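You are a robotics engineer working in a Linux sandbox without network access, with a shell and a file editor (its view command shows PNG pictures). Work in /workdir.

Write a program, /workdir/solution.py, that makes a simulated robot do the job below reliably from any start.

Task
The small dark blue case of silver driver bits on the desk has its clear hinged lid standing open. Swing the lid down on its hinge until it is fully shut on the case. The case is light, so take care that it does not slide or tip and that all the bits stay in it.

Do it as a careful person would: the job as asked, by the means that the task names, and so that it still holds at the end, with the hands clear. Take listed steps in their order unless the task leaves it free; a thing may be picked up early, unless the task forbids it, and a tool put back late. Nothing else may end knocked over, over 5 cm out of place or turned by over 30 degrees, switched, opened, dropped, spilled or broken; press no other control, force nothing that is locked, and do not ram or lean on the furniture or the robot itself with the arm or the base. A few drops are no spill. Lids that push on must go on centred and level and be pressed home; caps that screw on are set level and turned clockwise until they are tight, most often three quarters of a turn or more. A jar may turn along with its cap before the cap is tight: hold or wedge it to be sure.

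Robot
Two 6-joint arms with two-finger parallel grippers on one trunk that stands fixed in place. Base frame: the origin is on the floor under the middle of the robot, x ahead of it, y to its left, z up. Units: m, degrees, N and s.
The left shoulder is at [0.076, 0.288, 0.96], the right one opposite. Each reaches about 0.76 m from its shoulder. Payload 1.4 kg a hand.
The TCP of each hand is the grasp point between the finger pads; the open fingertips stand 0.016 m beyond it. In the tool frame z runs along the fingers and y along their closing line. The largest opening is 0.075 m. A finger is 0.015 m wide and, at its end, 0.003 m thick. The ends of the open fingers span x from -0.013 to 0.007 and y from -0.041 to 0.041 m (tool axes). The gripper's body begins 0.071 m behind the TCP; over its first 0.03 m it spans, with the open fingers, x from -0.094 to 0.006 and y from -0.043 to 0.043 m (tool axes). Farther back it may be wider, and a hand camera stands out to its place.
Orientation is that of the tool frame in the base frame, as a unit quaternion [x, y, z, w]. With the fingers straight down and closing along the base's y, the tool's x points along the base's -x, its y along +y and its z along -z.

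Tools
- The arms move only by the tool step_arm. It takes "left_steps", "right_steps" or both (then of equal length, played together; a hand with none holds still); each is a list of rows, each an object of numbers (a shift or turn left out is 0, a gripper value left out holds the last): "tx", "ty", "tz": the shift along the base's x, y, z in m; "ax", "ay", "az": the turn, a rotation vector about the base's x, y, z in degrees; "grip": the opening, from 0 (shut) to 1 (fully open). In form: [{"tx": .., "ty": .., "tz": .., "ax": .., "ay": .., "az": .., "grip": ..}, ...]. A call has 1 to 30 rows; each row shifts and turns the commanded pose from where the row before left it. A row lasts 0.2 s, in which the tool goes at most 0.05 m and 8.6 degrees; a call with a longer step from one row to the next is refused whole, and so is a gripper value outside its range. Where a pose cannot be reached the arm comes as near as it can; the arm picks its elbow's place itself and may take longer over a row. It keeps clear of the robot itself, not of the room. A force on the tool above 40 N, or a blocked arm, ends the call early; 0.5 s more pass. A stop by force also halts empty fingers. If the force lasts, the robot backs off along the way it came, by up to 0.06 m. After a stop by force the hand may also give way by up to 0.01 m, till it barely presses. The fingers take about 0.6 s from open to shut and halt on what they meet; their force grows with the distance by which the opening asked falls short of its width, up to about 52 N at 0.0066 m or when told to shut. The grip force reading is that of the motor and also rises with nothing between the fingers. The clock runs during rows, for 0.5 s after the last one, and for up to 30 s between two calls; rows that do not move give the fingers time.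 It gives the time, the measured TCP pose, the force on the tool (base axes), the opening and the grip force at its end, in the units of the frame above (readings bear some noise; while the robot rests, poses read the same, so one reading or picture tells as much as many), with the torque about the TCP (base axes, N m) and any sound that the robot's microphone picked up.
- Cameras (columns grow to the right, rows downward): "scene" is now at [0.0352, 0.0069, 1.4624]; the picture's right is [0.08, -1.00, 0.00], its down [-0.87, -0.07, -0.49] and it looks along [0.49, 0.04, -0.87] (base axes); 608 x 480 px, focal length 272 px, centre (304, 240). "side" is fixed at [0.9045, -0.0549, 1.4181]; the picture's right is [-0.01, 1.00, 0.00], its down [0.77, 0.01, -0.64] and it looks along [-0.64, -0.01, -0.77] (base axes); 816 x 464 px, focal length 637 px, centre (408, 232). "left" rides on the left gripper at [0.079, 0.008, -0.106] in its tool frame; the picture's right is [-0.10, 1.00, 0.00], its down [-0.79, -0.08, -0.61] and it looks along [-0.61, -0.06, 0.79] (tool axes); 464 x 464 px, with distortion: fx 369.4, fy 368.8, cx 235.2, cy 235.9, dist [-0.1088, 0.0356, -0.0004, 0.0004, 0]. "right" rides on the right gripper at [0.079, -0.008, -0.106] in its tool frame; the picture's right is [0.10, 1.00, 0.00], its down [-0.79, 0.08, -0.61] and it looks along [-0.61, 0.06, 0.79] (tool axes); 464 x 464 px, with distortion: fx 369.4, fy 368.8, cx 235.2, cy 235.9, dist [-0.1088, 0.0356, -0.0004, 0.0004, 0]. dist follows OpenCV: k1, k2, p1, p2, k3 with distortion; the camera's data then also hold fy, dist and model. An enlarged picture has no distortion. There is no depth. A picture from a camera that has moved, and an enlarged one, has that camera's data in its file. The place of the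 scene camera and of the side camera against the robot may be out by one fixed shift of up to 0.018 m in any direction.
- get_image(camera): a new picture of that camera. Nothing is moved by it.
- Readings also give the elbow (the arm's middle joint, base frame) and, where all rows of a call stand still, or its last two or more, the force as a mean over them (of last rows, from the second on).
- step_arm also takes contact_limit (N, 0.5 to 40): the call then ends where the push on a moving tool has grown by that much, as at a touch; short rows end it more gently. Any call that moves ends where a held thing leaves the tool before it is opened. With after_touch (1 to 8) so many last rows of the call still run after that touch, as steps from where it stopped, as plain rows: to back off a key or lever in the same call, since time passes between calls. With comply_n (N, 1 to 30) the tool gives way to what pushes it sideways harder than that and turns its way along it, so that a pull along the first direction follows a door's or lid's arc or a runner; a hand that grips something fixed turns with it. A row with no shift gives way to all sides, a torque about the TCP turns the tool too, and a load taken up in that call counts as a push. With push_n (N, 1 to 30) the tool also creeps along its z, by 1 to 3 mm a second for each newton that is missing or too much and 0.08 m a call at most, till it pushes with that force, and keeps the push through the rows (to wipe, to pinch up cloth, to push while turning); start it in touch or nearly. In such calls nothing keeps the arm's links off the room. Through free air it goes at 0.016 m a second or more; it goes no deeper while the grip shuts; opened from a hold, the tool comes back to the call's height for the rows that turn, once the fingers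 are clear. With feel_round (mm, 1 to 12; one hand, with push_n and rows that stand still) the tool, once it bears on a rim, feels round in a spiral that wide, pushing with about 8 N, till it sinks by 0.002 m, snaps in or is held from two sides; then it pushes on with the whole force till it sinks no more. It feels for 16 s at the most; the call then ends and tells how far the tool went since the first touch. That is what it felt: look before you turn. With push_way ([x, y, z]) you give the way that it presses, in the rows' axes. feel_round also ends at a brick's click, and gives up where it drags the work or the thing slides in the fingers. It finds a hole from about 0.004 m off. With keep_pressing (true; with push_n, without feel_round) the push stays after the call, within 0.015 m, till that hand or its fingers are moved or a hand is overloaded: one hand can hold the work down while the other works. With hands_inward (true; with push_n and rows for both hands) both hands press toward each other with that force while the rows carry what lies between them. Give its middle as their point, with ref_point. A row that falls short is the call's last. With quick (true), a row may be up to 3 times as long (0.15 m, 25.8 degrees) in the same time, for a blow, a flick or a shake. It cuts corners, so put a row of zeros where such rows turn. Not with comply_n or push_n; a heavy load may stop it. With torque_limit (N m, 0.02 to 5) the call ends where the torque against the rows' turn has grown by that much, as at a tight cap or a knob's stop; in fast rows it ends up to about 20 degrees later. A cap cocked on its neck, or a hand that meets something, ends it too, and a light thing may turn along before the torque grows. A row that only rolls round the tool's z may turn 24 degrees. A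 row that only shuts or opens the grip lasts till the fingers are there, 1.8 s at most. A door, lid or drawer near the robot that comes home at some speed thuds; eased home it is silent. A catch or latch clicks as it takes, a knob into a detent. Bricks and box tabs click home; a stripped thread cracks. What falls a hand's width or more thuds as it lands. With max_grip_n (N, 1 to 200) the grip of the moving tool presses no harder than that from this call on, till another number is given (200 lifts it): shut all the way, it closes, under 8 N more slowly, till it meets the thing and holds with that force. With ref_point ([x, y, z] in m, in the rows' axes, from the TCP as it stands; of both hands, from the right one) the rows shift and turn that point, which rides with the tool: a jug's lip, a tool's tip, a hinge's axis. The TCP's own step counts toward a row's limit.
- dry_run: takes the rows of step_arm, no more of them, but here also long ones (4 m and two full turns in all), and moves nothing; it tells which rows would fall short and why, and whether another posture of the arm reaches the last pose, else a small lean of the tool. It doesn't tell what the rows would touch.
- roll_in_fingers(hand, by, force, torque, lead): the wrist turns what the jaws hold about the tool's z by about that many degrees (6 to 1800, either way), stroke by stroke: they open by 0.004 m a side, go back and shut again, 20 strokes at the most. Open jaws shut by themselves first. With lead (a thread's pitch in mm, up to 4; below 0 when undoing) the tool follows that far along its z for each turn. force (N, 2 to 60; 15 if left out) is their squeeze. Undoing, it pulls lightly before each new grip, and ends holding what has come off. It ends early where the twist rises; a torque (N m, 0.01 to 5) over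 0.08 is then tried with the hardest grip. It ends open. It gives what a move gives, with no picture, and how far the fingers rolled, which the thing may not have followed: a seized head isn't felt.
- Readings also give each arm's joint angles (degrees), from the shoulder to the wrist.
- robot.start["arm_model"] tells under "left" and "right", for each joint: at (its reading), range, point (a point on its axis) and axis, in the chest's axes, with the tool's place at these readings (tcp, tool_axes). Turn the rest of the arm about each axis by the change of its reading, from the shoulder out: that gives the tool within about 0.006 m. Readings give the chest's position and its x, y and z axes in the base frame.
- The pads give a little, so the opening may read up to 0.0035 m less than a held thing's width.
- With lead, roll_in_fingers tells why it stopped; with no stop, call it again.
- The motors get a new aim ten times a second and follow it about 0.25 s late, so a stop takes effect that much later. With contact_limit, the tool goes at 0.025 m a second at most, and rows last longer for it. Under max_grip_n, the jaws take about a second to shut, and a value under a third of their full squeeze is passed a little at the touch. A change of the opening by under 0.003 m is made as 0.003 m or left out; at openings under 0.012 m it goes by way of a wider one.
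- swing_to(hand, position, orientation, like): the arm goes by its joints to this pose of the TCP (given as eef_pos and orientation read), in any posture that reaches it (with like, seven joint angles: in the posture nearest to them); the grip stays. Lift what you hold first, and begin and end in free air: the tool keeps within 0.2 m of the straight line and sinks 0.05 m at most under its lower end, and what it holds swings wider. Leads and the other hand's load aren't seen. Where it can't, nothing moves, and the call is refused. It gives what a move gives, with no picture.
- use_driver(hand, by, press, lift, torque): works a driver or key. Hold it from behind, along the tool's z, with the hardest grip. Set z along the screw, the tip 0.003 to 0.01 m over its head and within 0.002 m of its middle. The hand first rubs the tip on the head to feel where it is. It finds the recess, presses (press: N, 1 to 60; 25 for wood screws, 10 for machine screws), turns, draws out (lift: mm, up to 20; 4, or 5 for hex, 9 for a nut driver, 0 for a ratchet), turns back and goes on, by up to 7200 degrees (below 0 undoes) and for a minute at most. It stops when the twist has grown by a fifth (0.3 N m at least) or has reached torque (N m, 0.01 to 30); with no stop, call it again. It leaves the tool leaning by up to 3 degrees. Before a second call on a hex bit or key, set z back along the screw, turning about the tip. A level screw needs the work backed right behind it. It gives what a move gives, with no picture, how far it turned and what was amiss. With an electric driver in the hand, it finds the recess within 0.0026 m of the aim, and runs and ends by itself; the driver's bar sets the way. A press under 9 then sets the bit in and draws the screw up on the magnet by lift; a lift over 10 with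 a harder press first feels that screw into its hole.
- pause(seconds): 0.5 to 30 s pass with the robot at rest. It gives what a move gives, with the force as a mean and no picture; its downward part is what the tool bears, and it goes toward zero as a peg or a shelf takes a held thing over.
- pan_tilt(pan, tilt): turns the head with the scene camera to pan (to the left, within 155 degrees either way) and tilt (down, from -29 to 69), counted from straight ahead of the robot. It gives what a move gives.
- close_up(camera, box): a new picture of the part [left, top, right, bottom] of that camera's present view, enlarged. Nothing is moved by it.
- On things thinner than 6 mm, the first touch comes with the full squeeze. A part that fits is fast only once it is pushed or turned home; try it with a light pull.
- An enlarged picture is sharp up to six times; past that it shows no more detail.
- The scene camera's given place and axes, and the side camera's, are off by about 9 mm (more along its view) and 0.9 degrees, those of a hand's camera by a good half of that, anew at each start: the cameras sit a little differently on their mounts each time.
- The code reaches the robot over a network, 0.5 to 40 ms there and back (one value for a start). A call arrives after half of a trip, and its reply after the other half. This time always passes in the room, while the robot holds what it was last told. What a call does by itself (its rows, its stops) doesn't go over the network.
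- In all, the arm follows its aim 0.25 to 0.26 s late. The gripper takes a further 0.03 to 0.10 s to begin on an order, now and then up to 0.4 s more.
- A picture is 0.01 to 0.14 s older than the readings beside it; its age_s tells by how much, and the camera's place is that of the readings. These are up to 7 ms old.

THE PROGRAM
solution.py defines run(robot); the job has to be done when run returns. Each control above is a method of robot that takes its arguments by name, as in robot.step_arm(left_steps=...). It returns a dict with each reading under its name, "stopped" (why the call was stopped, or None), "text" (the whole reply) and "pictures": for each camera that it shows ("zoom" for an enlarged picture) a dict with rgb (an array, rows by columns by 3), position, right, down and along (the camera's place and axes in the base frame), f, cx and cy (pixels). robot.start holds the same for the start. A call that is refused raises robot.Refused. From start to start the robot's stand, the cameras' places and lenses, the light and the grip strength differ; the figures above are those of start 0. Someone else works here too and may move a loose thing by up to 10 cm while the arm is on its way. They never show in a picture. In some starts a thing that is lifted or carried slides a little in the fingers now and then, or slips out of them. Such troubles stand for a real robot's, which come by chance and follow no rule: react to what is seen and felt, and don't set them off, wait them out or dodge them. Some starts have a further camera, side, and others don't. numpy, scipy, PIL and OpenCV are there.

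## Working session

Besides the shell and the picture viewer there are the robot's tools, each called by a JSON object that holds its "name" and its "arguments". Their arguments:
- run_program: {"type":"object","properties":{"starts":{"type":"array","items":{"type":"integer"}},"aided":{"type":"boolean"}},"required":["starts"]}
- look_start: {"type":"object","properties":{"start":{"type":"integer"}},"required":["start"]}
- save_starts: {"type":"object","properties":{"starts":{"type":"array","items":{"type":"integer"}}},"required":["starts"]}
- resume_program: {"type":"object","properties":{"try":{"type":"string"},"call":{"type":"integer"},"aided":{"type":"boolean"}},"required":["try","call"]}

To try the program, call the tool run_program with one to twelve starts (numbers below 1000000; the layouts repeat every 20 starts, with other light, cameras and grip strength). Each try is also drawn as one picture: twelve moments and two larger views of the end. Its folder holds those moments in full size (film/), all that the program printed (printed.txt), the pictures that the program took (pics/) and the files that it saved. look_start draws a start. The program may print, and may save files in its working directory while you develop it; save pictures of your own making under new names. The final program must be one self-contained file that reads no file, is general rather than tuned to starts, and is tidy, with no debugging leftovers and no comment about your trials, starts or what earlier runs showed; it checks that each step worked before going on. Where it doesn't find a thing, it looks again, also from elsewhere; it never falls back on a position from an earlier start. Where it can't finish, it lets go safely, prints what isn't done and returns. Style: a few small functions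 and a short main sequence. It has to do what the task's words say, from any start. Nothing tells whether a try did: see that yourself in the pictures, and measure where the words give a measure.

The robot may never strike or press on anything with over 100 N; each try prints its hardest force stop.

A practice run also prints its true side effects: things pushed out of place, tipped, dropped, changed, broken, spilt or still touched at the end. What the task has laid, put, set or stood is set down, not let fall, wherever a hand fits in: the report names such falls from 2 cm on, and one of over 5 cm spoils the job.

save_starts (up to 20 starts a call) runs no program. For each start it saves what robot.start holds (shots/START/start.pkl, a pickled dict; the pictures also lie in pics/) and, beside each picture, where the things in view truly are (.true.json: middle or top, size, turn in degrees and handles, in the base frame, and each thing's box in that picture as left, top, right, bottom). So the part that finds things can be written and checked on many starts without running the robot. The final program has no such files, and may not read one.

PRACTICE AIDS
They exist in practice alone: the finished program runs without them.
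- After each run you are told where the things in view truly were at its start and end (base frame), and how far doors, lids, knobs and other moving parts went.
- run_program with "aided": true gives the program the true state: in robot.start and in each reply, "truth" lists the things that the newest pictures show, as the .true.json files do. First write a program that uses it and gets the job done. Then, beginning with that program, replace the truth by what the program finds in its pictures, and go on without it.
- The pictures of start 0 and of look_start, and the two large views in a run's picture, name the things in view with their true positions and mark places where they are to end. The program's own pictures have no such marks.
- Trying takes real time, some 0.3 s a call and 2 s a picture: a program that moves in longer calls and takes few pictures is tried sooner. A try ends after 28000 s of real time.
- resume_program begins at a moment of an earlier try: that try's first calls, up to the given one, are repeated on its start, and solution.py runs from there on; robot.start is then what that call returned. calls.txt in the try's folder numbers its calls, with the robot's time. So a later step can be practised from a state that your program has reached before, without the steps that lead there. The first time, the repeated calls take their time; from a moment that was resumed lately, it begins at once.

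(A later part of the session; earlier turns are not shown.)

{"name": "run_program", "arguments": {"starts": [0], "aided": true}}

```text
start 0: the program ran to its end; ended at 27 s after 62 calls; force stops 0; side effects: desk bin is still touched; picture: runs/003_start0/film.png
truly, at the start (base frame, m): driver bit case lid middle [0.631, -0.062, 0.808], turned to 75.0 degrees (shut 0.0, open 100.0); heat shrink sleeve middle [0.545, 0.133, 0.752], turned -88.0 degrees; heat shrink sleeve middle [0.553, 0.063, 0.752], turned -114.0 degrees; heat shrink sleeve middle [0.565, 0.136, 0.752], turned -92.0 degrees; heat shrink sleeve middle [0.573, 0.066, 0.752], turned -118.0 degrees; heat shrink sleeve middle [0.585, 0.139, 0.752], turned -96.0 degrees; heat shrink sleeve middle [0.593, 0.069, 0.752], turned -122.0 degrees; purple cordless drill chuck middle [0.548, -0.387, 0.943], turned to -0.0 degrees (shut 0.0, open 360.0); size one driver bit middle [0.591, -0.021, 0.756], turned 13.0 degrees; heat shrink sleeve middle [0.605, 0.142, 0.752], turned -100.0 degrees; heat shrink sleeve middle [0.613, 0.072, 0.752], turned -126.0 degrees; size two driver bit middle [0.596, -0.031, 0.756], turned 14.0 degrees; black test lead middle [0.622, 0.097, 0.752]; size three driver bit middle [0.6, -0.041, 0.756], turned 15.0 degrees; size four driver bit middle [0.599, -0.053, 0.756], turned 13.0 degrees; size seven driver bit middle [0.607, -0.085, 0.756], turned 13.0 degrees
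truly, at the end (base frame, m): driver bit case lid middle [0.604, -0.068, 0.772], turned to -0.0 degrees (shut 0.0, open 100.0); size seven driver bit middle [0.607, -0.085, 0.756], turned 13.0 degrees; size four driver bit middle [0.599, -0.053, 0.756], turned 13.0 degrees; size five driver bit middle [0.604, -0.063, 0.756], turned 14.0 degrees; size eight driver bit middle [0.611, -0.095, 0.756], turned 14.0 degrees; size six driver bit middle [0.608, -0.073, 0.756], turned 15.0 degrees; driver bit case middle [0.605, -0.068, 0.76], turned -76.0 degrees; size ten driver bit middle [0.615, -0.116, 0.756], turned 13.0 degrees; size three driver bit middle [0.6, -0.041, 0.756], turned 15.0 degrees; size nine driver bit middle [0.616, -0.105, 0.756], turned 15.0 degrees; size two driver bit middle [0.596, -0.031, 0.756], turned 14.0 degrees; size one driver bit middle [0.591, -0.021, 0.756], turned 13.0 degrees; heat shrink sleeve middle [0.545, 0.133, 0.752], turned -88.0 degrees; heat shrink sleeve middle [0.553, 0.063, 0.752], turned -114.0 degrees; heat shrink sleeve middle [0.565, 0.136, 0.752], turned -92.0 degrees; heat shrink sleeve middle [0.573, 0.066, 0.752], turned -118.0 degrees
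truly, parts that move: driver bit case lid turns from 0 (shut) to 100 (open) degrees: 75 at the start, -0 to 75 on the way, -0 at the end; purple cordless drill chuck turns from 0 (shut) to 360 (open) degrees: -0 at the start, -0 to -0 on the way, -0 at the end
r [-0.0006  0.0001 -0.0089] rot [-0.4  1.1  0. ] F [7.2, 2.5, -1.5] None []
a 75
   lid 64.3 [0.64, -0.06, 0.772] [-0.24, 0.97, 0.0] [[0.608, -0.068, 0.84]]
t 14.1 cmd [ 0.6154 -0.0661  0.8435] err [-0.0008 -0.0014 -0.0084] rot [-0.4  1.   0.2] F [6.4, 2.9, -0.8] None []
a 65
   lid 55.4 [0.64, -0.06, 0.772] [-0.24, 0.97, 0.0] [[0.598, -0.07, 0.835]]
t 15.5 cmd [ 0.6044 -0.0688  0.837 ] err [-0.0006 -0.003  -0.0086] rot [-0.4  0.9  0. ] F [6.9, 1.9, -1.5] None []
a 55
   lid 45.2 [0.64, -0.06, 0.772] [-0.24, 0.97, 0.0] [[0.588, -0.072, 0.826]]
t 16.9 cmd [ 0.5947 -0.0712  0.8286] err [ 0.0007 -0.0032 -0.0076] rot [-0.4  0.9  0. ] F [1.4, 0.8, 0.0] None []
a 45
   lid 32.0 [0.64, -0.06, 0.772] [-0.24, 0.97, 0.0] [[0.577, -0.075, 0.812]]
t 18.1 cmd [ 0.5885 -0.0727  0.821 ] err [ 0.001  -0.0029 -0.0074] rot [-0.4  0.9  0. ] F [4.7, 0.9, -1.9] None []
a 35
   lid 21.9 [0.64, -0.06, 0.772] [-0.24, 0.97, 0.0] [[0.571, -0.077, 0.8]]
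t 19.3 cmd [ 0.5837 -0.0739  0.8124] err [-0.0002 -0.0023 -0.0062] rot [-0.3  0.8  0.1] F [9.2, 3.4, -2.0] None []
a 25
   lid 11.7 [0.64, -0.06, 0.772] [-0.24, 0.97, 0.0] [[0.568, -0.078, 0.787]]
t 20.5 cmd [ 0.5804 -0.0748  0.803 ] err [ 0.0009 -0.0022 -0.003 ] rot [-0.2  0.6  0.1] F [3.5, 0.9, -1.1] None []
a 15
   lid 6.0 [0.64, -0.06, 0.772] [-0.24, 0.97, 0.0] [[0.567, -0.078, 0.78]]
t 21.5 cmd [ 0.579  -0.0751  0.7962] err [ 0.0022 -0.0013  0.0018] rot [ 0.1 -0.   0.1] F [2.9, 0.6, -0.1] None []
a 8
   lid 4.3 [0.64, -0.06, 0.772] [-0.24, 0.97, 0.0] [[0.566, -0.078, 0.778]]
t 22.5 cmd [ 0.5786 -0.0752  0.7912] err [ 0.0026 -0.0013  0.006 ] rot [ 0.2 -0.1  0.1] F [0.7, -0.5, 1.3] None []
a 3
   lid 3.5 [0.64, -0.06, 0.772] [-0.24, 0.97, 0.0] [[0.566, -0.078, 0.777]]
t 23.3 cmd [ 0.5785 -0.0752  0.7883] err [ 0.0041 -0.001   0.0082] rot [ 0.3 -0.3  0.1] F [1.0, -0.6, 1.4] None []
a 0
   lid 3.3 [0.64, -0.06, 0.772] [-0.24, 0.97, 0.0] [[0.566, -0.078, 0.776]]
t 24.1 cmd [ 0.5786 -0.0752  0.7853] err [ 0.0035 -0.0007  0.008 ] rot [ 0.2 -0.4  0.1] F [-0.5, -0.4, 2.1] None []
a -3
   lid -0.0 [0.64, -0.06, 0.772] [-0.24, 0.97, 0.0] [[0.566, -0.078, 0.772]]
t 25.4 cmd [ 0.5659 -0.0783  0.8383] err [ 0.0039 -0.0011 -0.0042] rot [ 0.1 -0.   0.1] F [5.2, 1.3, -1.3] None []
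   lid -0.0 [0.64, -0.06, 0.772] [-0.24, 0.97, 0.0] [[0.566, -0.078, 0.772]]
t 26.7 cmd [ 0.4785 -0.1     0.8683] err [ 0.0026 -0.0022 -0.0058] rot [-0.2  0.9  0.1] F [7.5, 2.9, -1.9] None []
   lid -0.0 [0.64, -0.06, 0.772] [-0.24, 0.97, 0.0] [[0.566, -0.078, 0.772]]
```

View /workdir/runs/003_start0/film.png

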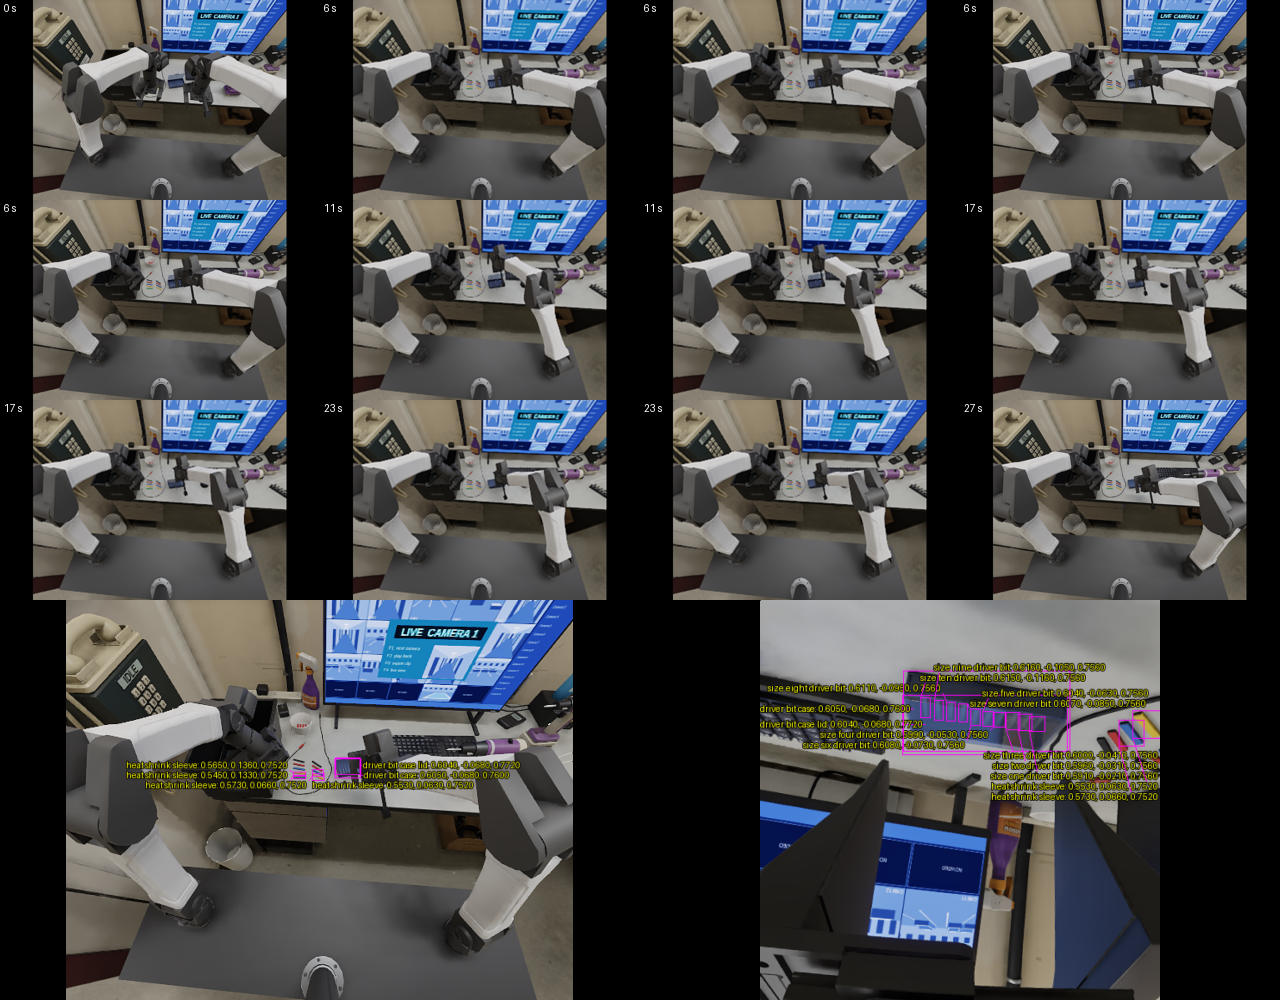

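```bash
cd /workdir; cat runs/003_start0/printed.txt | head -20; ls runs/003_start0 runs/003_start0/pics | grep -v json | tr '\n' ' '
cat > mont.py <<'E'
import sys,cv2,numpy as np,os
out,cols,w=sys.argv[1],int(sys.argv[2]),int(sys.argv[3]);ims=[]
for f in sys.argv[4:]:
    im=cv2.imread(f);h=int(w*im.shape[0]/im.shape[1]) if not ims else ims[0].shape[0]
    im=cv2.resize(im,(w,h),interpolation=cv2.INTER_AREA);cv2.putText(im,f.replace('runs/','').replace('/pics','')[-28:-4],(3,14),0,.45,(0,255,255),1);ims.append(im)
while len(ims)%cols:ims.append(ims[0]*0)
cv2.imwrite(out,np.vstack([np.hstack(ims[i:i+cols]) for i in range(0,len(ims),cols)]))
E
python3 mont.py a.png 5 360 runs/003_start0/pics/*right.png; python3 mont.py b.png 5 360 runs/003_start0/pics/*left.png
python3 -c "
import pickle
for o,i in pickle.load(open('runs/003_start0/log.pkl','rb'))[-7:-3]: print(o['text'][-900:],o.keys());print()"
```

```text
t 3.1 cmd [0.45 0.2  0.93] err [-0.0055 -0.0097  0.004 ] rot [-1.2  0.6 -0.7] F [2.0, -2.6, 2.7] None []
t 5.7 cmd [ 0.4785 -0.1     0.9183] err [0.0014 0.0044 0.0035] rot [ 0.3 -0.5  0.3] F [2.3, 2.3, 1.2] None []
   lid 75.0 [0.64, -0.06, 0.772] [-0.24, 0.97, 0.0] [[0.621, -0.064, 0.845]]
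t 6.9 cmd [ 0.5367 -0.0855  0.8883] err [-0.0026  0.0039  0.0016] rot [ 0.1 -0.1 -0.1] F [-8.3, -3.2, 0.0] None []
   lid 75.0 [0.64, -0.06, 0.772] [-0.24, 0.97, 0.0] [[0.621, -0.064, 0.845]]
t 8.5 cmd [ 0.6338 -0.0615  0.8883] err [-0.0002  0.0028  0.005 ] rot [ 0.4 -0.7  0. ] F [-14.4, -6.7, -0.3] None []
   lid 75.0 [0.64, -0.06, 0.772] [-0.24, 0.97, 0.0] [[0.621, -0.064, 0.845]]
t 11.1 cmd [ 0.6436 -0.0591  0.8505] err [0.0001 0.0014 0.0044] rot [ 0.1 -0.1 -0.1] F [-9.3, -3.1, -0.1] None []
a 88
   lid 75.0 [0.64, -0.06, 0.772] [-0.24, 0.97, 0.0] [[0.621, -0.064, 0.845]]
t 12.7 cmd [ 0.6273 -0.0631  0.848 ] err [-0.0006  0.0001 -0.0089] rot [-0.4  1.1  0. ] F [7.2, 2.5, -1.5] None []
a 75
   lid 64.3 [0.64, -0.06, 0.772] [-0.24, 0.97, 0.0] [[0.608, -0.068, 0.84]]
t 14.1 cmd [ 0.6154 -0.0661  0.8435] err [-0.0008 -0.0014 -0.0084] rot [-0.4  1.   0.2] F [6.4, 2.9, -0.8] None []
a 65
   lid 55.4 [0.64, -0.06, 0.772] [-0.24, 0.97, 0.0] [[0.598, -0.07, 0.835]]
t 15.5 cmd [ 0.6044 -0.0688  0.837 ] err [-0.0006 -0.003  -0.0086] rot [-0.4  0.9  0. ] F [6.9, 1.9, -1.5] None []
a 55
   lid 45.2 [0.64, -0.06, 0.772] [-0.24, 0.97, 0.0] [[0.588, -0.072, 0.826]]
t 16.9 cmd [ 0.5947 -0.0712  0.8286] err [ 0.0007 -0.0032 -0.0076] rot [-0.4  0.9  0. ] F [1.4, 0.8, 0.0] None []
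runs/003_start0: calls.txt film film.png log.pkl pics printed.txt solution.py  runs/003_start0/pics: 000_left.png 000_right.png 000_scene.png 000_side.png 004_right.png 005_left.png 006_scene.png 008_right.png 010_right.png 013_right.png 014_left.png 015_side.png 017_right.png 018_left.png 019_side.png 021_right.png 022_left.png 023_side.png 025_right.png 026_left.png 027_side.png 030_right.png 031_left.png 032_side.png 034_right.png 035_left.png 036_side.png 038_right.png 039_left.png 040_side.png 042_right.png 043_left.png 044_side.png 046_right.png 047_left.png 048_side.png 051_right.png 052_left.png 053_side.png 055_right.png 056_left.png 057_side.png 059_right.png 060_left.png 061_side.png 063_right.png 065_right.png 066_left.png time_s: 23.3
left_eef_pos: [0.445, 0.1905, 0.9338]
left_orientation: [0.442, 0.842, -0.153, 0.268]
left_force: [-1.1, -2.5, 3.9]
left_torque: [0.11, 0.02, 0.07]
left_opening: 0.0748
left_grip_force: 0.0
left_joint angles: [9.1, 13.0, 0.0, 103.6, 37.7, 64.0, -40.2]
left_elbow: [0.1389, 0.2869, 1.2171]
right_eef_pos: [0.5826, -0.0762, 0.7965]
right_orientation: [-0.112, 0.916, 0.049, 0.383]
right_force: [1.0, -0.6, 1.4]
right_torque: [-0.05, 0.06, 0.01]
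right_opening: 0.0
right_grip_force: 39.6
right_joint angles: [24.8, 48.6, 0.0, 88.2, -1.7, 97.5, 7.7]
right_elbow: [0.2579, -0.209, 1.1352]
right joints allow a turn about the tool's z of: [110.0, -130.0]
chest position: [-0.0001, -0.0, 0.96]
chest axes: [[1.0, 0.0, 0.0001], [0.0, 1.0, 0.0001], [-0.0001, -0.0001, 1.0]]
head pan, tilt: [4.8, 60.4] dict_keys(['stopped', 'text', 'time_s', 'left_eef_pos', 'left_orientation', 'left_force', 'left_torque', 'left_opening', 'left_grip_force', 'left_joint angles', 'left_elbow', 'right_eef_pos', 'right_orientation', 'right_force', 'right_torque', 'right_opening', 'right_grip_force', 'right_joint angles', 'right_elbow', "right joints allow a turn about the tool's z of", 'chest position', 'chest axes', 'head pan, tilt', 'truth', 'pictures'])

time_s: 24.1
left_eef_pos: [0.4451, 0.1904, 0.9339]
left_orientation: [0.442, 0.842, -0.153, 0.268]
left_force: [-0.2, -1.8, 1.9]
left_torque: [0.05, 0.05, 0.04]
left_opening: 0.0748
left_grip_force: 0.0
left_joint angles: [9.1, 13.0, 0.0, 103.6, 37.6, 64.0, -40.2]
left_elbow: [0.1389, 0.2869, 1.2171]
right_eef_pos: [0.5821, -0.0759, 0.7933]
right_orientation: [-0.112, 0.916, 0.048, 0.383]
right_force: [-0.5, -0.4, 2.1]
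right_torque: [-0.04, 0.06, 0.07]
right_opening: 0.0
right_grip_force: 39.9
right_joint angles: [24.8, 49.1, 0.0, 88.2, -2.1, 97.6, 7.8]
right_elbow: [0.259, -0.208, 1.1329]
right joints allow a turn about the tool's z of: [110.0, -130.0]
chest position: [-0.0001, -0.0, 0.96]
chest axes: [[1.0, 0.0, 0.0001], [0.0, 1.0, 0.0001], [-0.0001, -0.0001, 1.0]]
head pan, tilt: [4.8, 60.4]
heard: thud dict_keys(['stopped', 'text', 'time_s', 'left_eef_pos', 'left_orientation', 'left_force', 'left_torque', 'left_opening', 'left_grip_force', 'left_joint angles', 'left_elbow', 'right_eef_pos', 'right_orientation', 'right_force', 'right_torque', 'right_opening', 'right_grip_force', 'right_joint angles', 'right_elbow', "right joints allow a turn about the tool's z of", 'chest position', 'chest axes', 'head pan, tilt', 'heard', 'truth', 'pictures'])

time_s: 24.1
left_eef_pos: [0.4451, 0.1904, 0.9339]
left_orientation: [0.442, 0.842, -0.153, 0.268]
left_force: [-0.2, -1.8, 1.9]
left_torque: [0.05, 0.05, 0.04]
left_opening: 0.0748
left_grip_force: 0.0
left_joint angles: [9.1, 13.0, 0.0, 103.6, 37.6, 64.0, -40.2]
left_elbow: [0.1389, 0.2869, 1.2171]
right_eef_pos: [0.5821, -0.0759, 0.7933]
right_orientation: [-0.112, 0.916, 0.048, 0.383]
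right_force: [-0.5, -0.4, 2.1]
right_torque: [-0.04, 0.06, 0.07]
right_opening: 0.0
right_grip_force: 39.9
right_joint angles: [24.8, 49.1, 0.0, 88.2, -2.1, 97.6, 7.8]
right_elbow: [0.259, -0.208, 1.1329]
right joints allow a turn about the tool's z of: [110.0, -130.0]
chest position: [-0.0001, -0.0, 0.96]
chest axes: [[1.0, 0.0, 0.0001], [0.0, 1.0, 0.0001], [-0.0001, -0.0001, 1.0]]
head pan, tilt: [4.8, 60.4]
heard: thud dict_keys(['stopped', 'text', 'time_s', 'left_eef_pos', 'left_orientation', 'left_force', 'left_torque', 'left_opening', 'left_grip_force', 'left_joint angles', 'left_elbow', 'right_eef_pos', 'right_orientation', 'right_force', 'right_torque', 'right_opening', 'right_grip_force', 'right_joint angles', 'right_elbow', "right joints allow a turn about the tool's z of", 'chest position', 'chest axes', 'head pan, tilt', 'heard', 'truth', 'pictures'])

time_s: 24.1
left_eef_pos: [0.4451, 0.1904, 0.9339]
left_orientation: [0.442, 0.842, -0.153, 0.268]
left_force: [-0.2, -1.8, 1.9]
left_torque: [0.05, 0.05, 0.04]
left_opening: 0.0748
left_grip_force: 0.0
left_joint angles: [9.1, 13.0, 0.0, 103.6, 37.6, 64.0, -40.2]
left_elbow: [0.1389, 0.2869, 1.2171]
right_eef_pos: [0.5821, -0.0759, 0.7933]
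right_orientation: [-0.112, 0.916, 0.048, 0.383]
right_force: [-0.5, -0.4, 2.1]
right_torque: [-0.04, 0.06, 0.07]
right_opening: 0.0
right_grip_force: 39.9
right_joint angles: [24.8, 49.1, 0.0, 88.2, -2.1, 97.6, 7.8]
right_elbow: [0.259, -0.208, 1.1329]
right joints allow a turn about the tool's z of: [110.0, -130.0]
chest position: [-0.0001, -0.0, 0.96]
chest axes: [[1.0, 0.0, 0.0001], [0.0, 1.0, 0.0001], [-0.0001, -0.0001, 1.0]]
head pan, tilt: [4.8, 60.4]
heard: thud dict_keys(['stopped', 'text', 'time_s', 'left_eef_pos', 'left_orientation', 'left_force', 'left_torque', 'left_opening', 'left_grip_force', 'left_joint angles', 'left_elbow', 'right_eef_pos', 'right_orientation', 'right_force', 'right_torque', 'right_opening', 'right_grip_force', 'right_joint angles', 'right_elbow', "right joints allow a turn about the tool's z of", 'chest position', 'chest axes', 'head pan, tilt', 'heard', 'truth', 'pictures'])
```

View /workdir/a.png

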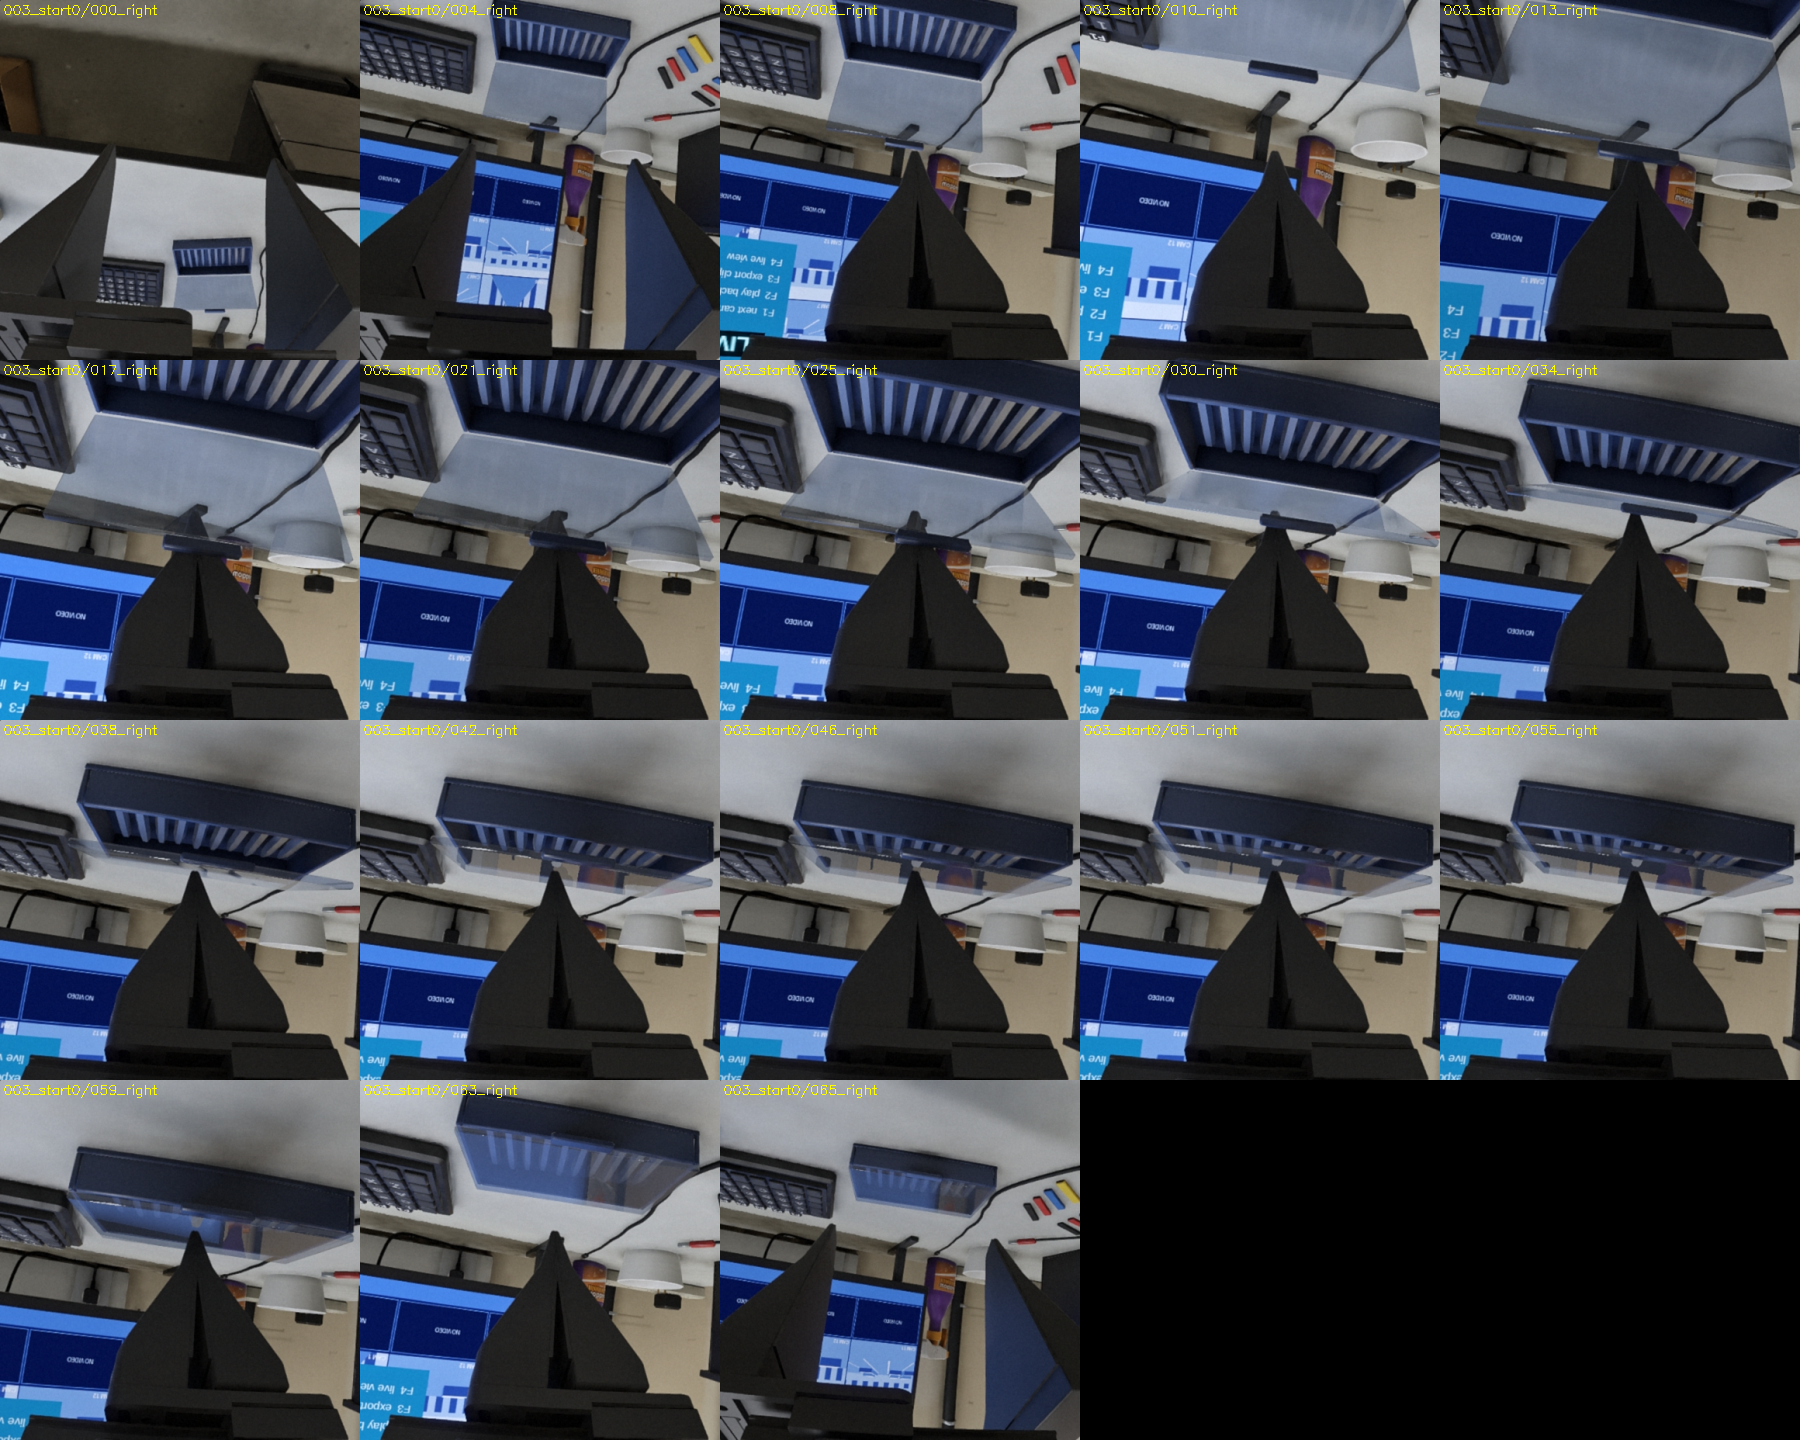

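```bash
cd /workdir; cat > solution.py <<'E'
import numpy as np, cv2, pickle
from scipy.spatial.transform import Rotation as R
np.set_printoptions(precision=4,suppress=True,linewidth=200)
UP=np.array([0,0,1.])
def tool(yaw,th):
    y,t=np.radians([yaw,th]);f=np.array([np.cos(y),np.sin(y),0]);l=np.array([-f[1],f[0],0])
    z=f*np.sin(t)-UP*np.cos(t)
    return R.from_matrix(np.c_[np.cross(l,z),l,z])
def proj(p, X):
    d=np.array(X)-p['position']
    z=d@p['along']
    return np.array([p['cx']+p['f']*(d@p['right'])/z, p['cy']+p['f']*(d@p['down'])/z])
class Arm:
    def __init__(s,robot,hand):
        s.robot,s.hand=robot,hand
        s.p=np.array(robot.start[hand+'_eef_pos']);s.r=R.from_quat(robot.start[hand+'_orientation'])
    def move(s,p,r,step=.025,turn=5,grip=None,**kw):
        d=p-s.p;w=(r*s.r.inv()).as_rotvec(degrees=True)
        n=int(np.ceil(max(np.linalg.norm(d)/step,np.linalg.norm(w)/turn,1)))
        row=dict(zip(('tx','ty','tz','ax','ay','az'),map(float,np.r_[d,w]/n)))
        if grip is not None: row['grip']=grip
        o=s.robot.step_arm(**{s.hand+'_steps':[row]*n},**kw)
        s.p,s.r=p,r
        h=s.hand;s.m=np.array(o[h+'_eef_pos'])
        print('t',o['time_s'],'cmd',p,'err',s.m-p,'F',o[h+'_force'],o['stopped'],o.get('heard'),[l for l in o['text'].split('\n') if 'reach' in l],truth(o))
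        return o
def truth(o):
    t={x['name']:x for x in o['truth']}
    l=t.get('driver bit case lid',{})
    return l.get('now'),l.get('pivot'),l.get('axis')
def run(robot):
    s=robot.start
    log=[]
    A=Arm(robot,'right');B=Arm(robot,'left')
    B.move(np.array([.28,.27,.99]),tool(0,0));o=A.move(np.array([.28,-.27,.99]),tool(0,0))
    o=robot.pan_tilt(pan=0,tilt=50);print(o['pictures'].keys())
    def snap(tag,cam,box=None):
        i=robot.close_up(camera=cam,box=box) if box else robot.get_image(camera=cam)
        log.append(dict(tag=tag,pic=list(i['pictures'].values())[0],truth=truth(i),o={k:v for k,v in o.items() if k not in('truth','pictures')}));print(tag,truth(i))
        return i
    i=snap('scene','scene')
    i=snap('scenez','scene',[204,161,404,319])
    _,piv,ax=truth(i)
    piv=np.array(piv);yaw=np.degrees(np.arctan2(-ax[0],ax[1]))
    F=R.from_euler('z',yaw,degrees=True)
    th=45;T=tool(yaw,th)
    def at(f,z,T=T): return piv+F.apply([f,0,z])-T.apply([.007,0,.016])
    o=A.move(np.array([.32,piv[1]-.07,.97]),tool(yaw,15))
    def views(grip):
        nonlocal o
        T2=tool(yaw,30)
        o=A.move(at(-.14,.11,T2),T2,grip=grip);snap('high','right')
        o=A.move(at(-.13,.04),T);snap('low','right');snap('lowz','right',[130,0,380,250])
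    T2=tool(yaw,30)
    o=A.move(at(-.14,.11,T2),T2);snap('view','right');snap('viewz','right',[100,0,400,300])
    o=A.move(at(-.02,.11),T,grip=0);snap('hover','right')
    L=.075;sv=.018;dirn=np.array([np.sin(np.radians(th)),-np.cos(np.radians(th))])
    def tip(a):
        e=np.array([-np.cos(np.radians(a)),np.sin(np.radians(a))])
        return L*e+sv*dirn if a>90-th else (L-sv)*e
    o=A.move(at(.015,.075),T,step=.01)
    for a in (88,75,60,45,35,25):
        o=A.move(at(*tip(a)),T,step=.005)
    snap('mid','right')
    for z in (.010,.004,-.001):
        o=A.move(at(-.06,.05),T);views(0)
        o=A.move(at(-.057,.05),T)
        o=A.move(at(-.057,z+.003),T,step=.005);snap('touch','right')
    o=A.move(at(-.06,.05),T);views(0)
    o=A.move(at(-.057,.05),T)
    o=A.move(at(-.057,.008),T,step=.005)
    o=robot.step_arm(right_steps=[{'tz':0.}]*10,push_n=3,push_way=[0,0,-1]);print(o['text'][-1100:]);snap('press','right')
    o=A.move(A.p+[0,0,.05],T);views(0)
    pickle.dump(log,open('log.pkl','wb'))
E
```

```text
(no output)
```

{"name": "run_program", "arguments": {"starts": [1,3], "aided": true}}

```text
start 1: the program ran to its end; ended at 55 s after 62 calls; force stops 0; side effects: none; picture: runs/004_start1/film.png
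truly, at the start (base frame, m): driver bit case lid middle [0.581, 0.038, 0.808], turned to 75.0 degrees (shut 0.0, open 100.0); heat shrink sleeve middle [0.495, 0.233, 0.752], turned -88.0 degrees; heat shrink sleeve middle [0.503, 0.163, 0.752], turned -114.0 degrees; heat shrink sleeve middle [0.515, 0.236, 0.752], turned -92.0 degrees; heat shrink sleeve middle [0.523, 0.166, 0.752], turned -118.0 degrees; heat shrink sleeve middle [0.535, 0.239, 0.752], turned -96.0 degrees; heat shrink sleeve middle [0.543, 0.169, 0.752], turned -122.0 degrees; heat shrink sleeve middle [0.555, 0.242, 0.752], turned -100.0 degrees; heat shrink sleeve middle [0.563, 0.172, 0.752], turned -126.0 degrees; size one driver bit middle [0.541, 0.079, 0.756], turned 13.0 degrees; black test lead middle [0.572, 0.197, 0.752]; purple cordless drill chuck middle [0.498, -0.287, 0.943], turned to -0.0 degrees (shut 0.0, open 360.0); heat shrink sleeve middle [0.575, 0.245, 0.752], turned -104.0 degrees; size two driver bit middle [0.546, 0.069, 0.756], turned 14.0 degrees; size three driver bit middle [0.55, 0.059, 0.756], turned 15.0 degrees; size four driver bit middle [0.549, 0.047, 0.756], turned 13.0 degrees
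truly, at the end (base frame, m): driver bit case lid middle [0.554, 0.032, 0.772], turned to -0.0 degrees (shut 0.0, open 100.0); size seven driver bit middle [0.557, 0.015, 0.756], turned 13.0 degrees; size four driver bit middle [0.549, 0.047, 0.756], turned 13.0 degrees; size five driver bit middle [0.554, 0.037, 0.756], turned 14.0 degrees; driver bit case middle [0.555, 0.032, 0.76], turned -76.0 degrees; size six driver bit middle [0.558, 0.027, 0.756], turned 15.0 degrees; size eight driver bit middle [0.562, 0.005, 0.756], turned 14.0 degrees; size three driver bit middle [0.55, 0.059, 0.756], turned 15.0 degrees; size two driver bit middle [0.546, 0.069, 0.756], turned 14.0 degrees; size nine driver bit middle [0.566, -0.005, 0.756], turned 15.0 degrees; size ten driver bit middle [0.565, -0.016, 0.756], turned 13.0 degrees; size one driver bit middle [0.541, 0.079, 0.756], turned 13.0 degrees; heat shrink sleeve middle [0.503, 0.163, 0.752], turned -114.0 degrees; heat shrink sleeve middle [0.523, 0.166, 0.752], turned -118.0 degrees; heat shrink sleeve middle [0.543, 0.169, 0.752], turned -122.0 degrees; heat shrink sleeve middle [0.563, 0.172, 0.752], turned -126.0 degrees
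truly, parts that move: driver bit case lid turns from 0 (shut) to 100 (open) degrees: 75 at the start, -0 to 75 on the way, -0 at the end; purple cordless drill chuck turns from 0 (shut) to 360 (open) degrees: -0 at the start, -0 to -0 on the way, -0 at the end
] (5.6, [0.59, 0.04, 0.772], [-0.24, 0.97, 0.0])
touch (5.6, [0.59, 0.04, 0.772], [-0.24, 0.97, 0.0])
t 42.0 cmd [0.5256 0.0241 0.8383] err [-0.0035 -0.0036 -0.0123] F [-1.5, -1.6, -3.1] None None [] (4.9, [0.59, 0.04, 0.772], [-0.24, 0.97, 0.0])
t 43.4 cmd [0.4522 0.0059 0.8994] err [ 0.0004 -0.0046 -0.0107] F [-0.9, -0.7, -2.7] None None [] (4.9, [0.59, 0.04, 0.772], [-0.24, 0.97, 0.0])
high (4.9, [0.59, 0.04, 0.772], [-0.24, 0.97, 0.0])
t 44.8 cmd [0.4576 0.0072 0.8283] err [0.0013 0.0003 0.0024] F [-0.5, -1.9, 2.3] None None [] (4.9, [0.59, 0.04, 0.772], [-0.24, 0.97, 0.0])
low (4.9, [0.59, 0.04, 0.772], [-0.24, 0.97, 0.0])
lowz (4.9, [0.59, 0.04, 0.772], [-0.24, 0.97, 0.0])
t 46.0 cmd [0.5285 0.0248 0.8383] err [-0.0013  0.0016  0.0044] F [-7.5, -5.0, 0.6] None None [] (4.9, [0.59, 0.04, 0.772], [-0.24, 0.97, 0.0])
t 48.3 cmd [0.5285 0.0248 0.7963] err [0.0018 0.0023 0.008 ] F [-1.0, -0.3, 3.2] None None [] (4.9, [0.59, 0.04, 0.772], [-0.24, 0.97, 0.0])
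time_s: 50.8
left_eef_pos: [0.2808, 0.2687, 0.9898]
left_orientation: [-0.002, 1.0, 0.001, 0.001]
left_force: [1.9, -0.1, -0.2]
left_mean force: [1.45, -0.29, 0.31]
left_torque: [-0.01, -0.07, 0.02]
left_opening: 0.075
left_grip_force: 0.0
left_joint angles: [6.8, -1.2, 0.0, 103.6, 77.6, 90.1, 7.0]
left_elbow: [0.0741, 0.298, 1.2241]
right_eef_pos: [0.5384, 0.0331, 0.7922]
right_orientation: [-0.102, 0.907, 0.06, 0.405]
right_force: [-1.2, 0.0, 3.3]
right_mean force: [-1.87, -0.77, 3.88]
right_torque: [-0.02, 0.04, 0.0]
right_opening: 0.0
right_grip_force: 44.3
right_joint angles: [38.4, 52.0, 0.0, 84.1, -1.9, 107.4, 18.3]
right_elbow: [0.239, -0.1579, 1.1231]
right joints allow a turn about the tool's z of: [100.0, -140.0]
chest position: [0.0, 0.0002, 0.9599]
chest axes: [[1.0, 0.0, 0.0], [0.0, 1.0, 0.0], [0.0, 0.0, 1.0]]
head pan, tilt: [0.0, 50.0]
heard: thud
press (-0.0, [0.59, 0.041, 0.772], [-0.24, 0.97, 0.0])
t 52.0 cmd [0.5285 0.0248 0.8463] err [-0.0042 -0.0033 -0.0396] F [1.2, 2.0, -2.7] None None [] (-0.0, [0.59, 0.041, 0.772], [-0.24, 0.97, 0.0])
t 53.3 cmd [0.4522 0.0059 0.8994] err [-0.0016 -0.0041 -0.035 ] F [6.3, 4.7, -1.4] None None [] (-0.0, [0.59, 0.041, 0.772], [-0.24, 0.97, 0.0])
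high (-0.0, [0.59, 0.041, 0.772], [-0.24, 0.97, 0.0])
t 54.7 cmd [0.4576 0.0072 0.8283] err [ 0.0025  0.0013 -0.0175] F [0.9, -0.3, 4.2] None None [] (-0.0, [0.59, 0.041, 0.772], [-0.24, 0.97, 0.0])
low (-0.0, [0.59, 0.041, 0.772], [-0.24, 0.97, 0.0])
lowz (-0.0, [0.59, 0.041, 0.772], [-0.24, 0.97, 0.0])

start 3: the program ran to its end; ended at 55 s after 62 calls; force stops 0; side effects: none; picture: runs/004_start3/film.png
truly, at the start (base frame, m): driver bit case lid middle [0.631, -0.012, 0.808], turned to 75.0 degrees (shut 0.0, open 100.0); purple cordless drill chuck middle [0.548, -0.337, 0.943], turned to -0.0 degrees (shut 0.0, open 360.0); size seven driver bit middle [0.607, -0.035, 0.756], turned 13.0 degrees; size ten driver bit middle [0.615, -0.066, 0.756], turned 13.0 degrees; purple cordless drill trigger middle [0.554, -0.404, 0.901], slid to -0.0 (shut 0.0, open 0.008); size eight driver bit middle [0.612, -0.045, 0.756], turned 14.0 degrees; size four driver bit middle [0.599, -0.003, 0.756], turned 13.0 degrees; size five driver bit middle [0.604, -0.013, 0.756], turned 14.0 degrees; size nine driver bit middle [0.616, -0.055, 0.756], turned 15.0 degrees; size six driver bit middle [0.608, -0.023, 0.756], turned 15.0 degrees; driver bit case middle [0.605, -0.018, 0.76], turned -76.0 degrees; size two driver bit middle [0.596, 0.019, 0.756], turned 14.0 degrees; size three driver bit middle [0.6, 0.009, 0.756], turned 15.0 degrees; size one driver bit middle [0.591, 0.029, 0.756], turned 13.0 degrees; black tape roll middle [0.614, -0.236, 0.765], turned 180.0 degrees; purple cordless drill middle [0.555, -0.422, 0.883], turned -175.0 degrees
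truly, at the end (base frame, m): driver bit case lid middle [0.607, -0.017, 0.772], turned to -0.0 degrees (shut 0.0, open 100.0); size seven driver bit middle [0.61, -0.033, 0.756], turned 13.0 degrees; size five driver bit middle [0.607, -0.011, 0.756], turned 14.0 degrees; size four driver bit middle [0.602, -0.001, 0.756], turned 13.0 degrees; size eight driver bit middle [0.615, -0.043, 0.756], turned 14.0 degrees; size six driver bit middle [0.611, -0.021, 0.756], turned 15.0 degrees; driver bit case middle [0.608, -0.017, 0.76], turned -76.0 degrees; size nine driver bit middle [0.619, -0.053, 0.756], turned 15.0 degrees; size ten driver bit middle [0.618, -0.065, 0.756], turned 13.0 degrees; size three driver bit middle [0.603, 0.01, 0.756], turned 15.0 degrees; size two driver bit middle [0.599, 0.02, 0.756], turned 14.0 degrees; size one driver bit middle [0.594, 0.03, 0.756], turned 13.0 degrees; heat shrink sleeve middle [0.553, 0.113, 0.752], turned -114.0 degrees; heat shrink sleeve middle [0.573, 0.116, 0.752], turned -118.0 degrees; heat shrink sleeve middle [0.593, 0.119, 0.752], turned -122.0 degrees; heat shrink sleeve middle [0.613, 0.122, 0.752], turned -126.0 degrees
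truly, parts that move: driver bit case lid turns from 0 (shut) to 100 (open) degrees: 75 at the start, -0 to 75 on the way, -0 at the end; purple cordless drill chuck turns from 0 (shut) to 360 (open) degrees: -0 at the start, -0 to -0 on the way, -0 at the end; purple cordless drill trigger slides from 0 (shut) to 8 (open) mm: -0 at the start, -0 to -0 on the way, -0 at the end; purple cordless drill direction switch turns from -20 (shut) to 20 (open) degrees: 20 at the start, 20 to 20 on the way, 20 at the end; telephone star key slides from 0 (shut) to 3 (open) mm: -0 at the start, -0 to -0 on the way, -0 at the end
.0])
touch (3.1, [0.64, -0.01, 0.772], [-0.24, 0.97, 0.0])
t 42.0 cmd [ 0.5756 -0.0259  0.8383] err [-0.0025 -0.0011 -0.0103] F [-1.0, 0.0, -2.8] None None [] (2.2, [0.64, -0.01, 0.772], [-0.24, 0.97, 0.0])
t 43.4 cmd [ 0.5022 -0.0441  0.8994] err [ 0.0006 -0.0012 -0.0083] F [1.4, 0.1, -2.7] None None [] (2.2, [0.64, -0.01, 0.772], [-0.24, 0.97, 0.0])
high (2.2, [0.64, -0.01, 0.772], [-0.24, 0.97, 0.0])
t 44.7 cmd [ 0.5076 -0.0428  0.8283] err [ 0.0032 -0.0005 -0.0011] F [-0.4, -0.3, 0.6] None None [] (2.2, [0.64, -0.01, 0.772], [-0.24, 0.97, 0.0])
low (2.2, [0.64, -0.01, 0.772], [-0.24, 0.97, 0.0])
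lowz (2.2, [0.64, -0.01, 0.772], [-0.24, 0.97, 0.0])
t 46.1 cmd [ 0.5785 -0.0252  0.8383] err [0.002  0.     0.0059] F [-9.9, -5.2, 1.3] None None [] (2.2, [0.64, -0.01, 0.772], [-0.24, 0.97, 0.0])
t 48.4 cmd [ 0.5785 -0.0252  0.7963] err [0.0037 0.0022 0.0093] F [-2.3, -2.0, 1.9] None None [] (2.2, [0.64, -0.01, 0.772], [-0.24, 0.97, 0.0])
time_s: 50.9
left_eef_pos: [0.2801, 0.2695, 0.9888]
left_orientation: [-0.001, 1.0, 0.002, -0.005]
left_force: [2.0, -0.7, 0.6]
left_mean force: [1.76, -0.82, 0.84]
left_torque: [0.0, 0.0, 0.07]
left_opening: 0.075
left_grip_force: 0.0
left_joint angles: [6.7, -0.8, 0.0, 103.6, 77.9, 90.2, 6.8]
left_elbow: [0.076, 0.2979, 1.2242]
right_eef_pos: [0.5862, -0.0207, 0.7964]
right_orientation: [-0.107, 0.911, 0.052, 0.394]
right_force: [-2.1, -0.8, 4.3]
right_mean force: [-2.25, -0.8, 4.25]
right_torque: [-0.07, 0.1, 0.01]
right_opening: 0.0
right_grip_force: 43.1
right_joint angles: [30.3, 53.9, 0.0, 78.7, 1.6, 101.7, 12.0]
right_elbow: [0.261, -0.1819, 1.116]
right joints allow a turn about the tool's z of: [100.0, -130.0]
chest position: [0.0002, 0.0, 0.9601]
chest axes: [[1.0, 0.0, 0.0], [0.0, 1.0, 0.0], [0.0, 0.0, 1.0]]
head pan, tilt: [-0.1, 49.9]
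heard: thud
press (-0.0, [0.643, -0.008, 0.772], [-0.24, 0.97, 0.0])
t 52.0 cmd [ 0.5785 -0.0252  0.8463] err [-0.0031 -0.0006 -0.0331] F [-2.4, -2.6, -3.2] None None [] (-0.0, [0.643, -0.008, 0.772], [-0.24, 0.97, 0.0])
t 53.6 cmd [ 0.5022 -0.0441  0.8994] err [ 0.0004 -0.0007 -0.0298] F [-4.7, -3.2, -2.0] None None [] (-0.0, [0.643, -0.008, 0.772], [-0.24, 0.97, 0.0])
high (-0.0, [0.643, -0.008, 0.772], [-0.24, 0.97, 0.0])
t 54.9 cmd [ 0.5076 -0.0428  0.8283] err [ 0.0035  0.0002 -0.0173] F [2.7, 1.4, 1.2] None None [] (-0.0, [0.643, -0.008, 0.772], [-0.24, 0.97, 0.0])
low (-0.0, [0.643, -0.008, 0.772], [-0.24, 0.97, 0.0])
lowz (-0.0, [0.643, -0.008, 0.772], [-0.24, 0.97, 0.0])
```

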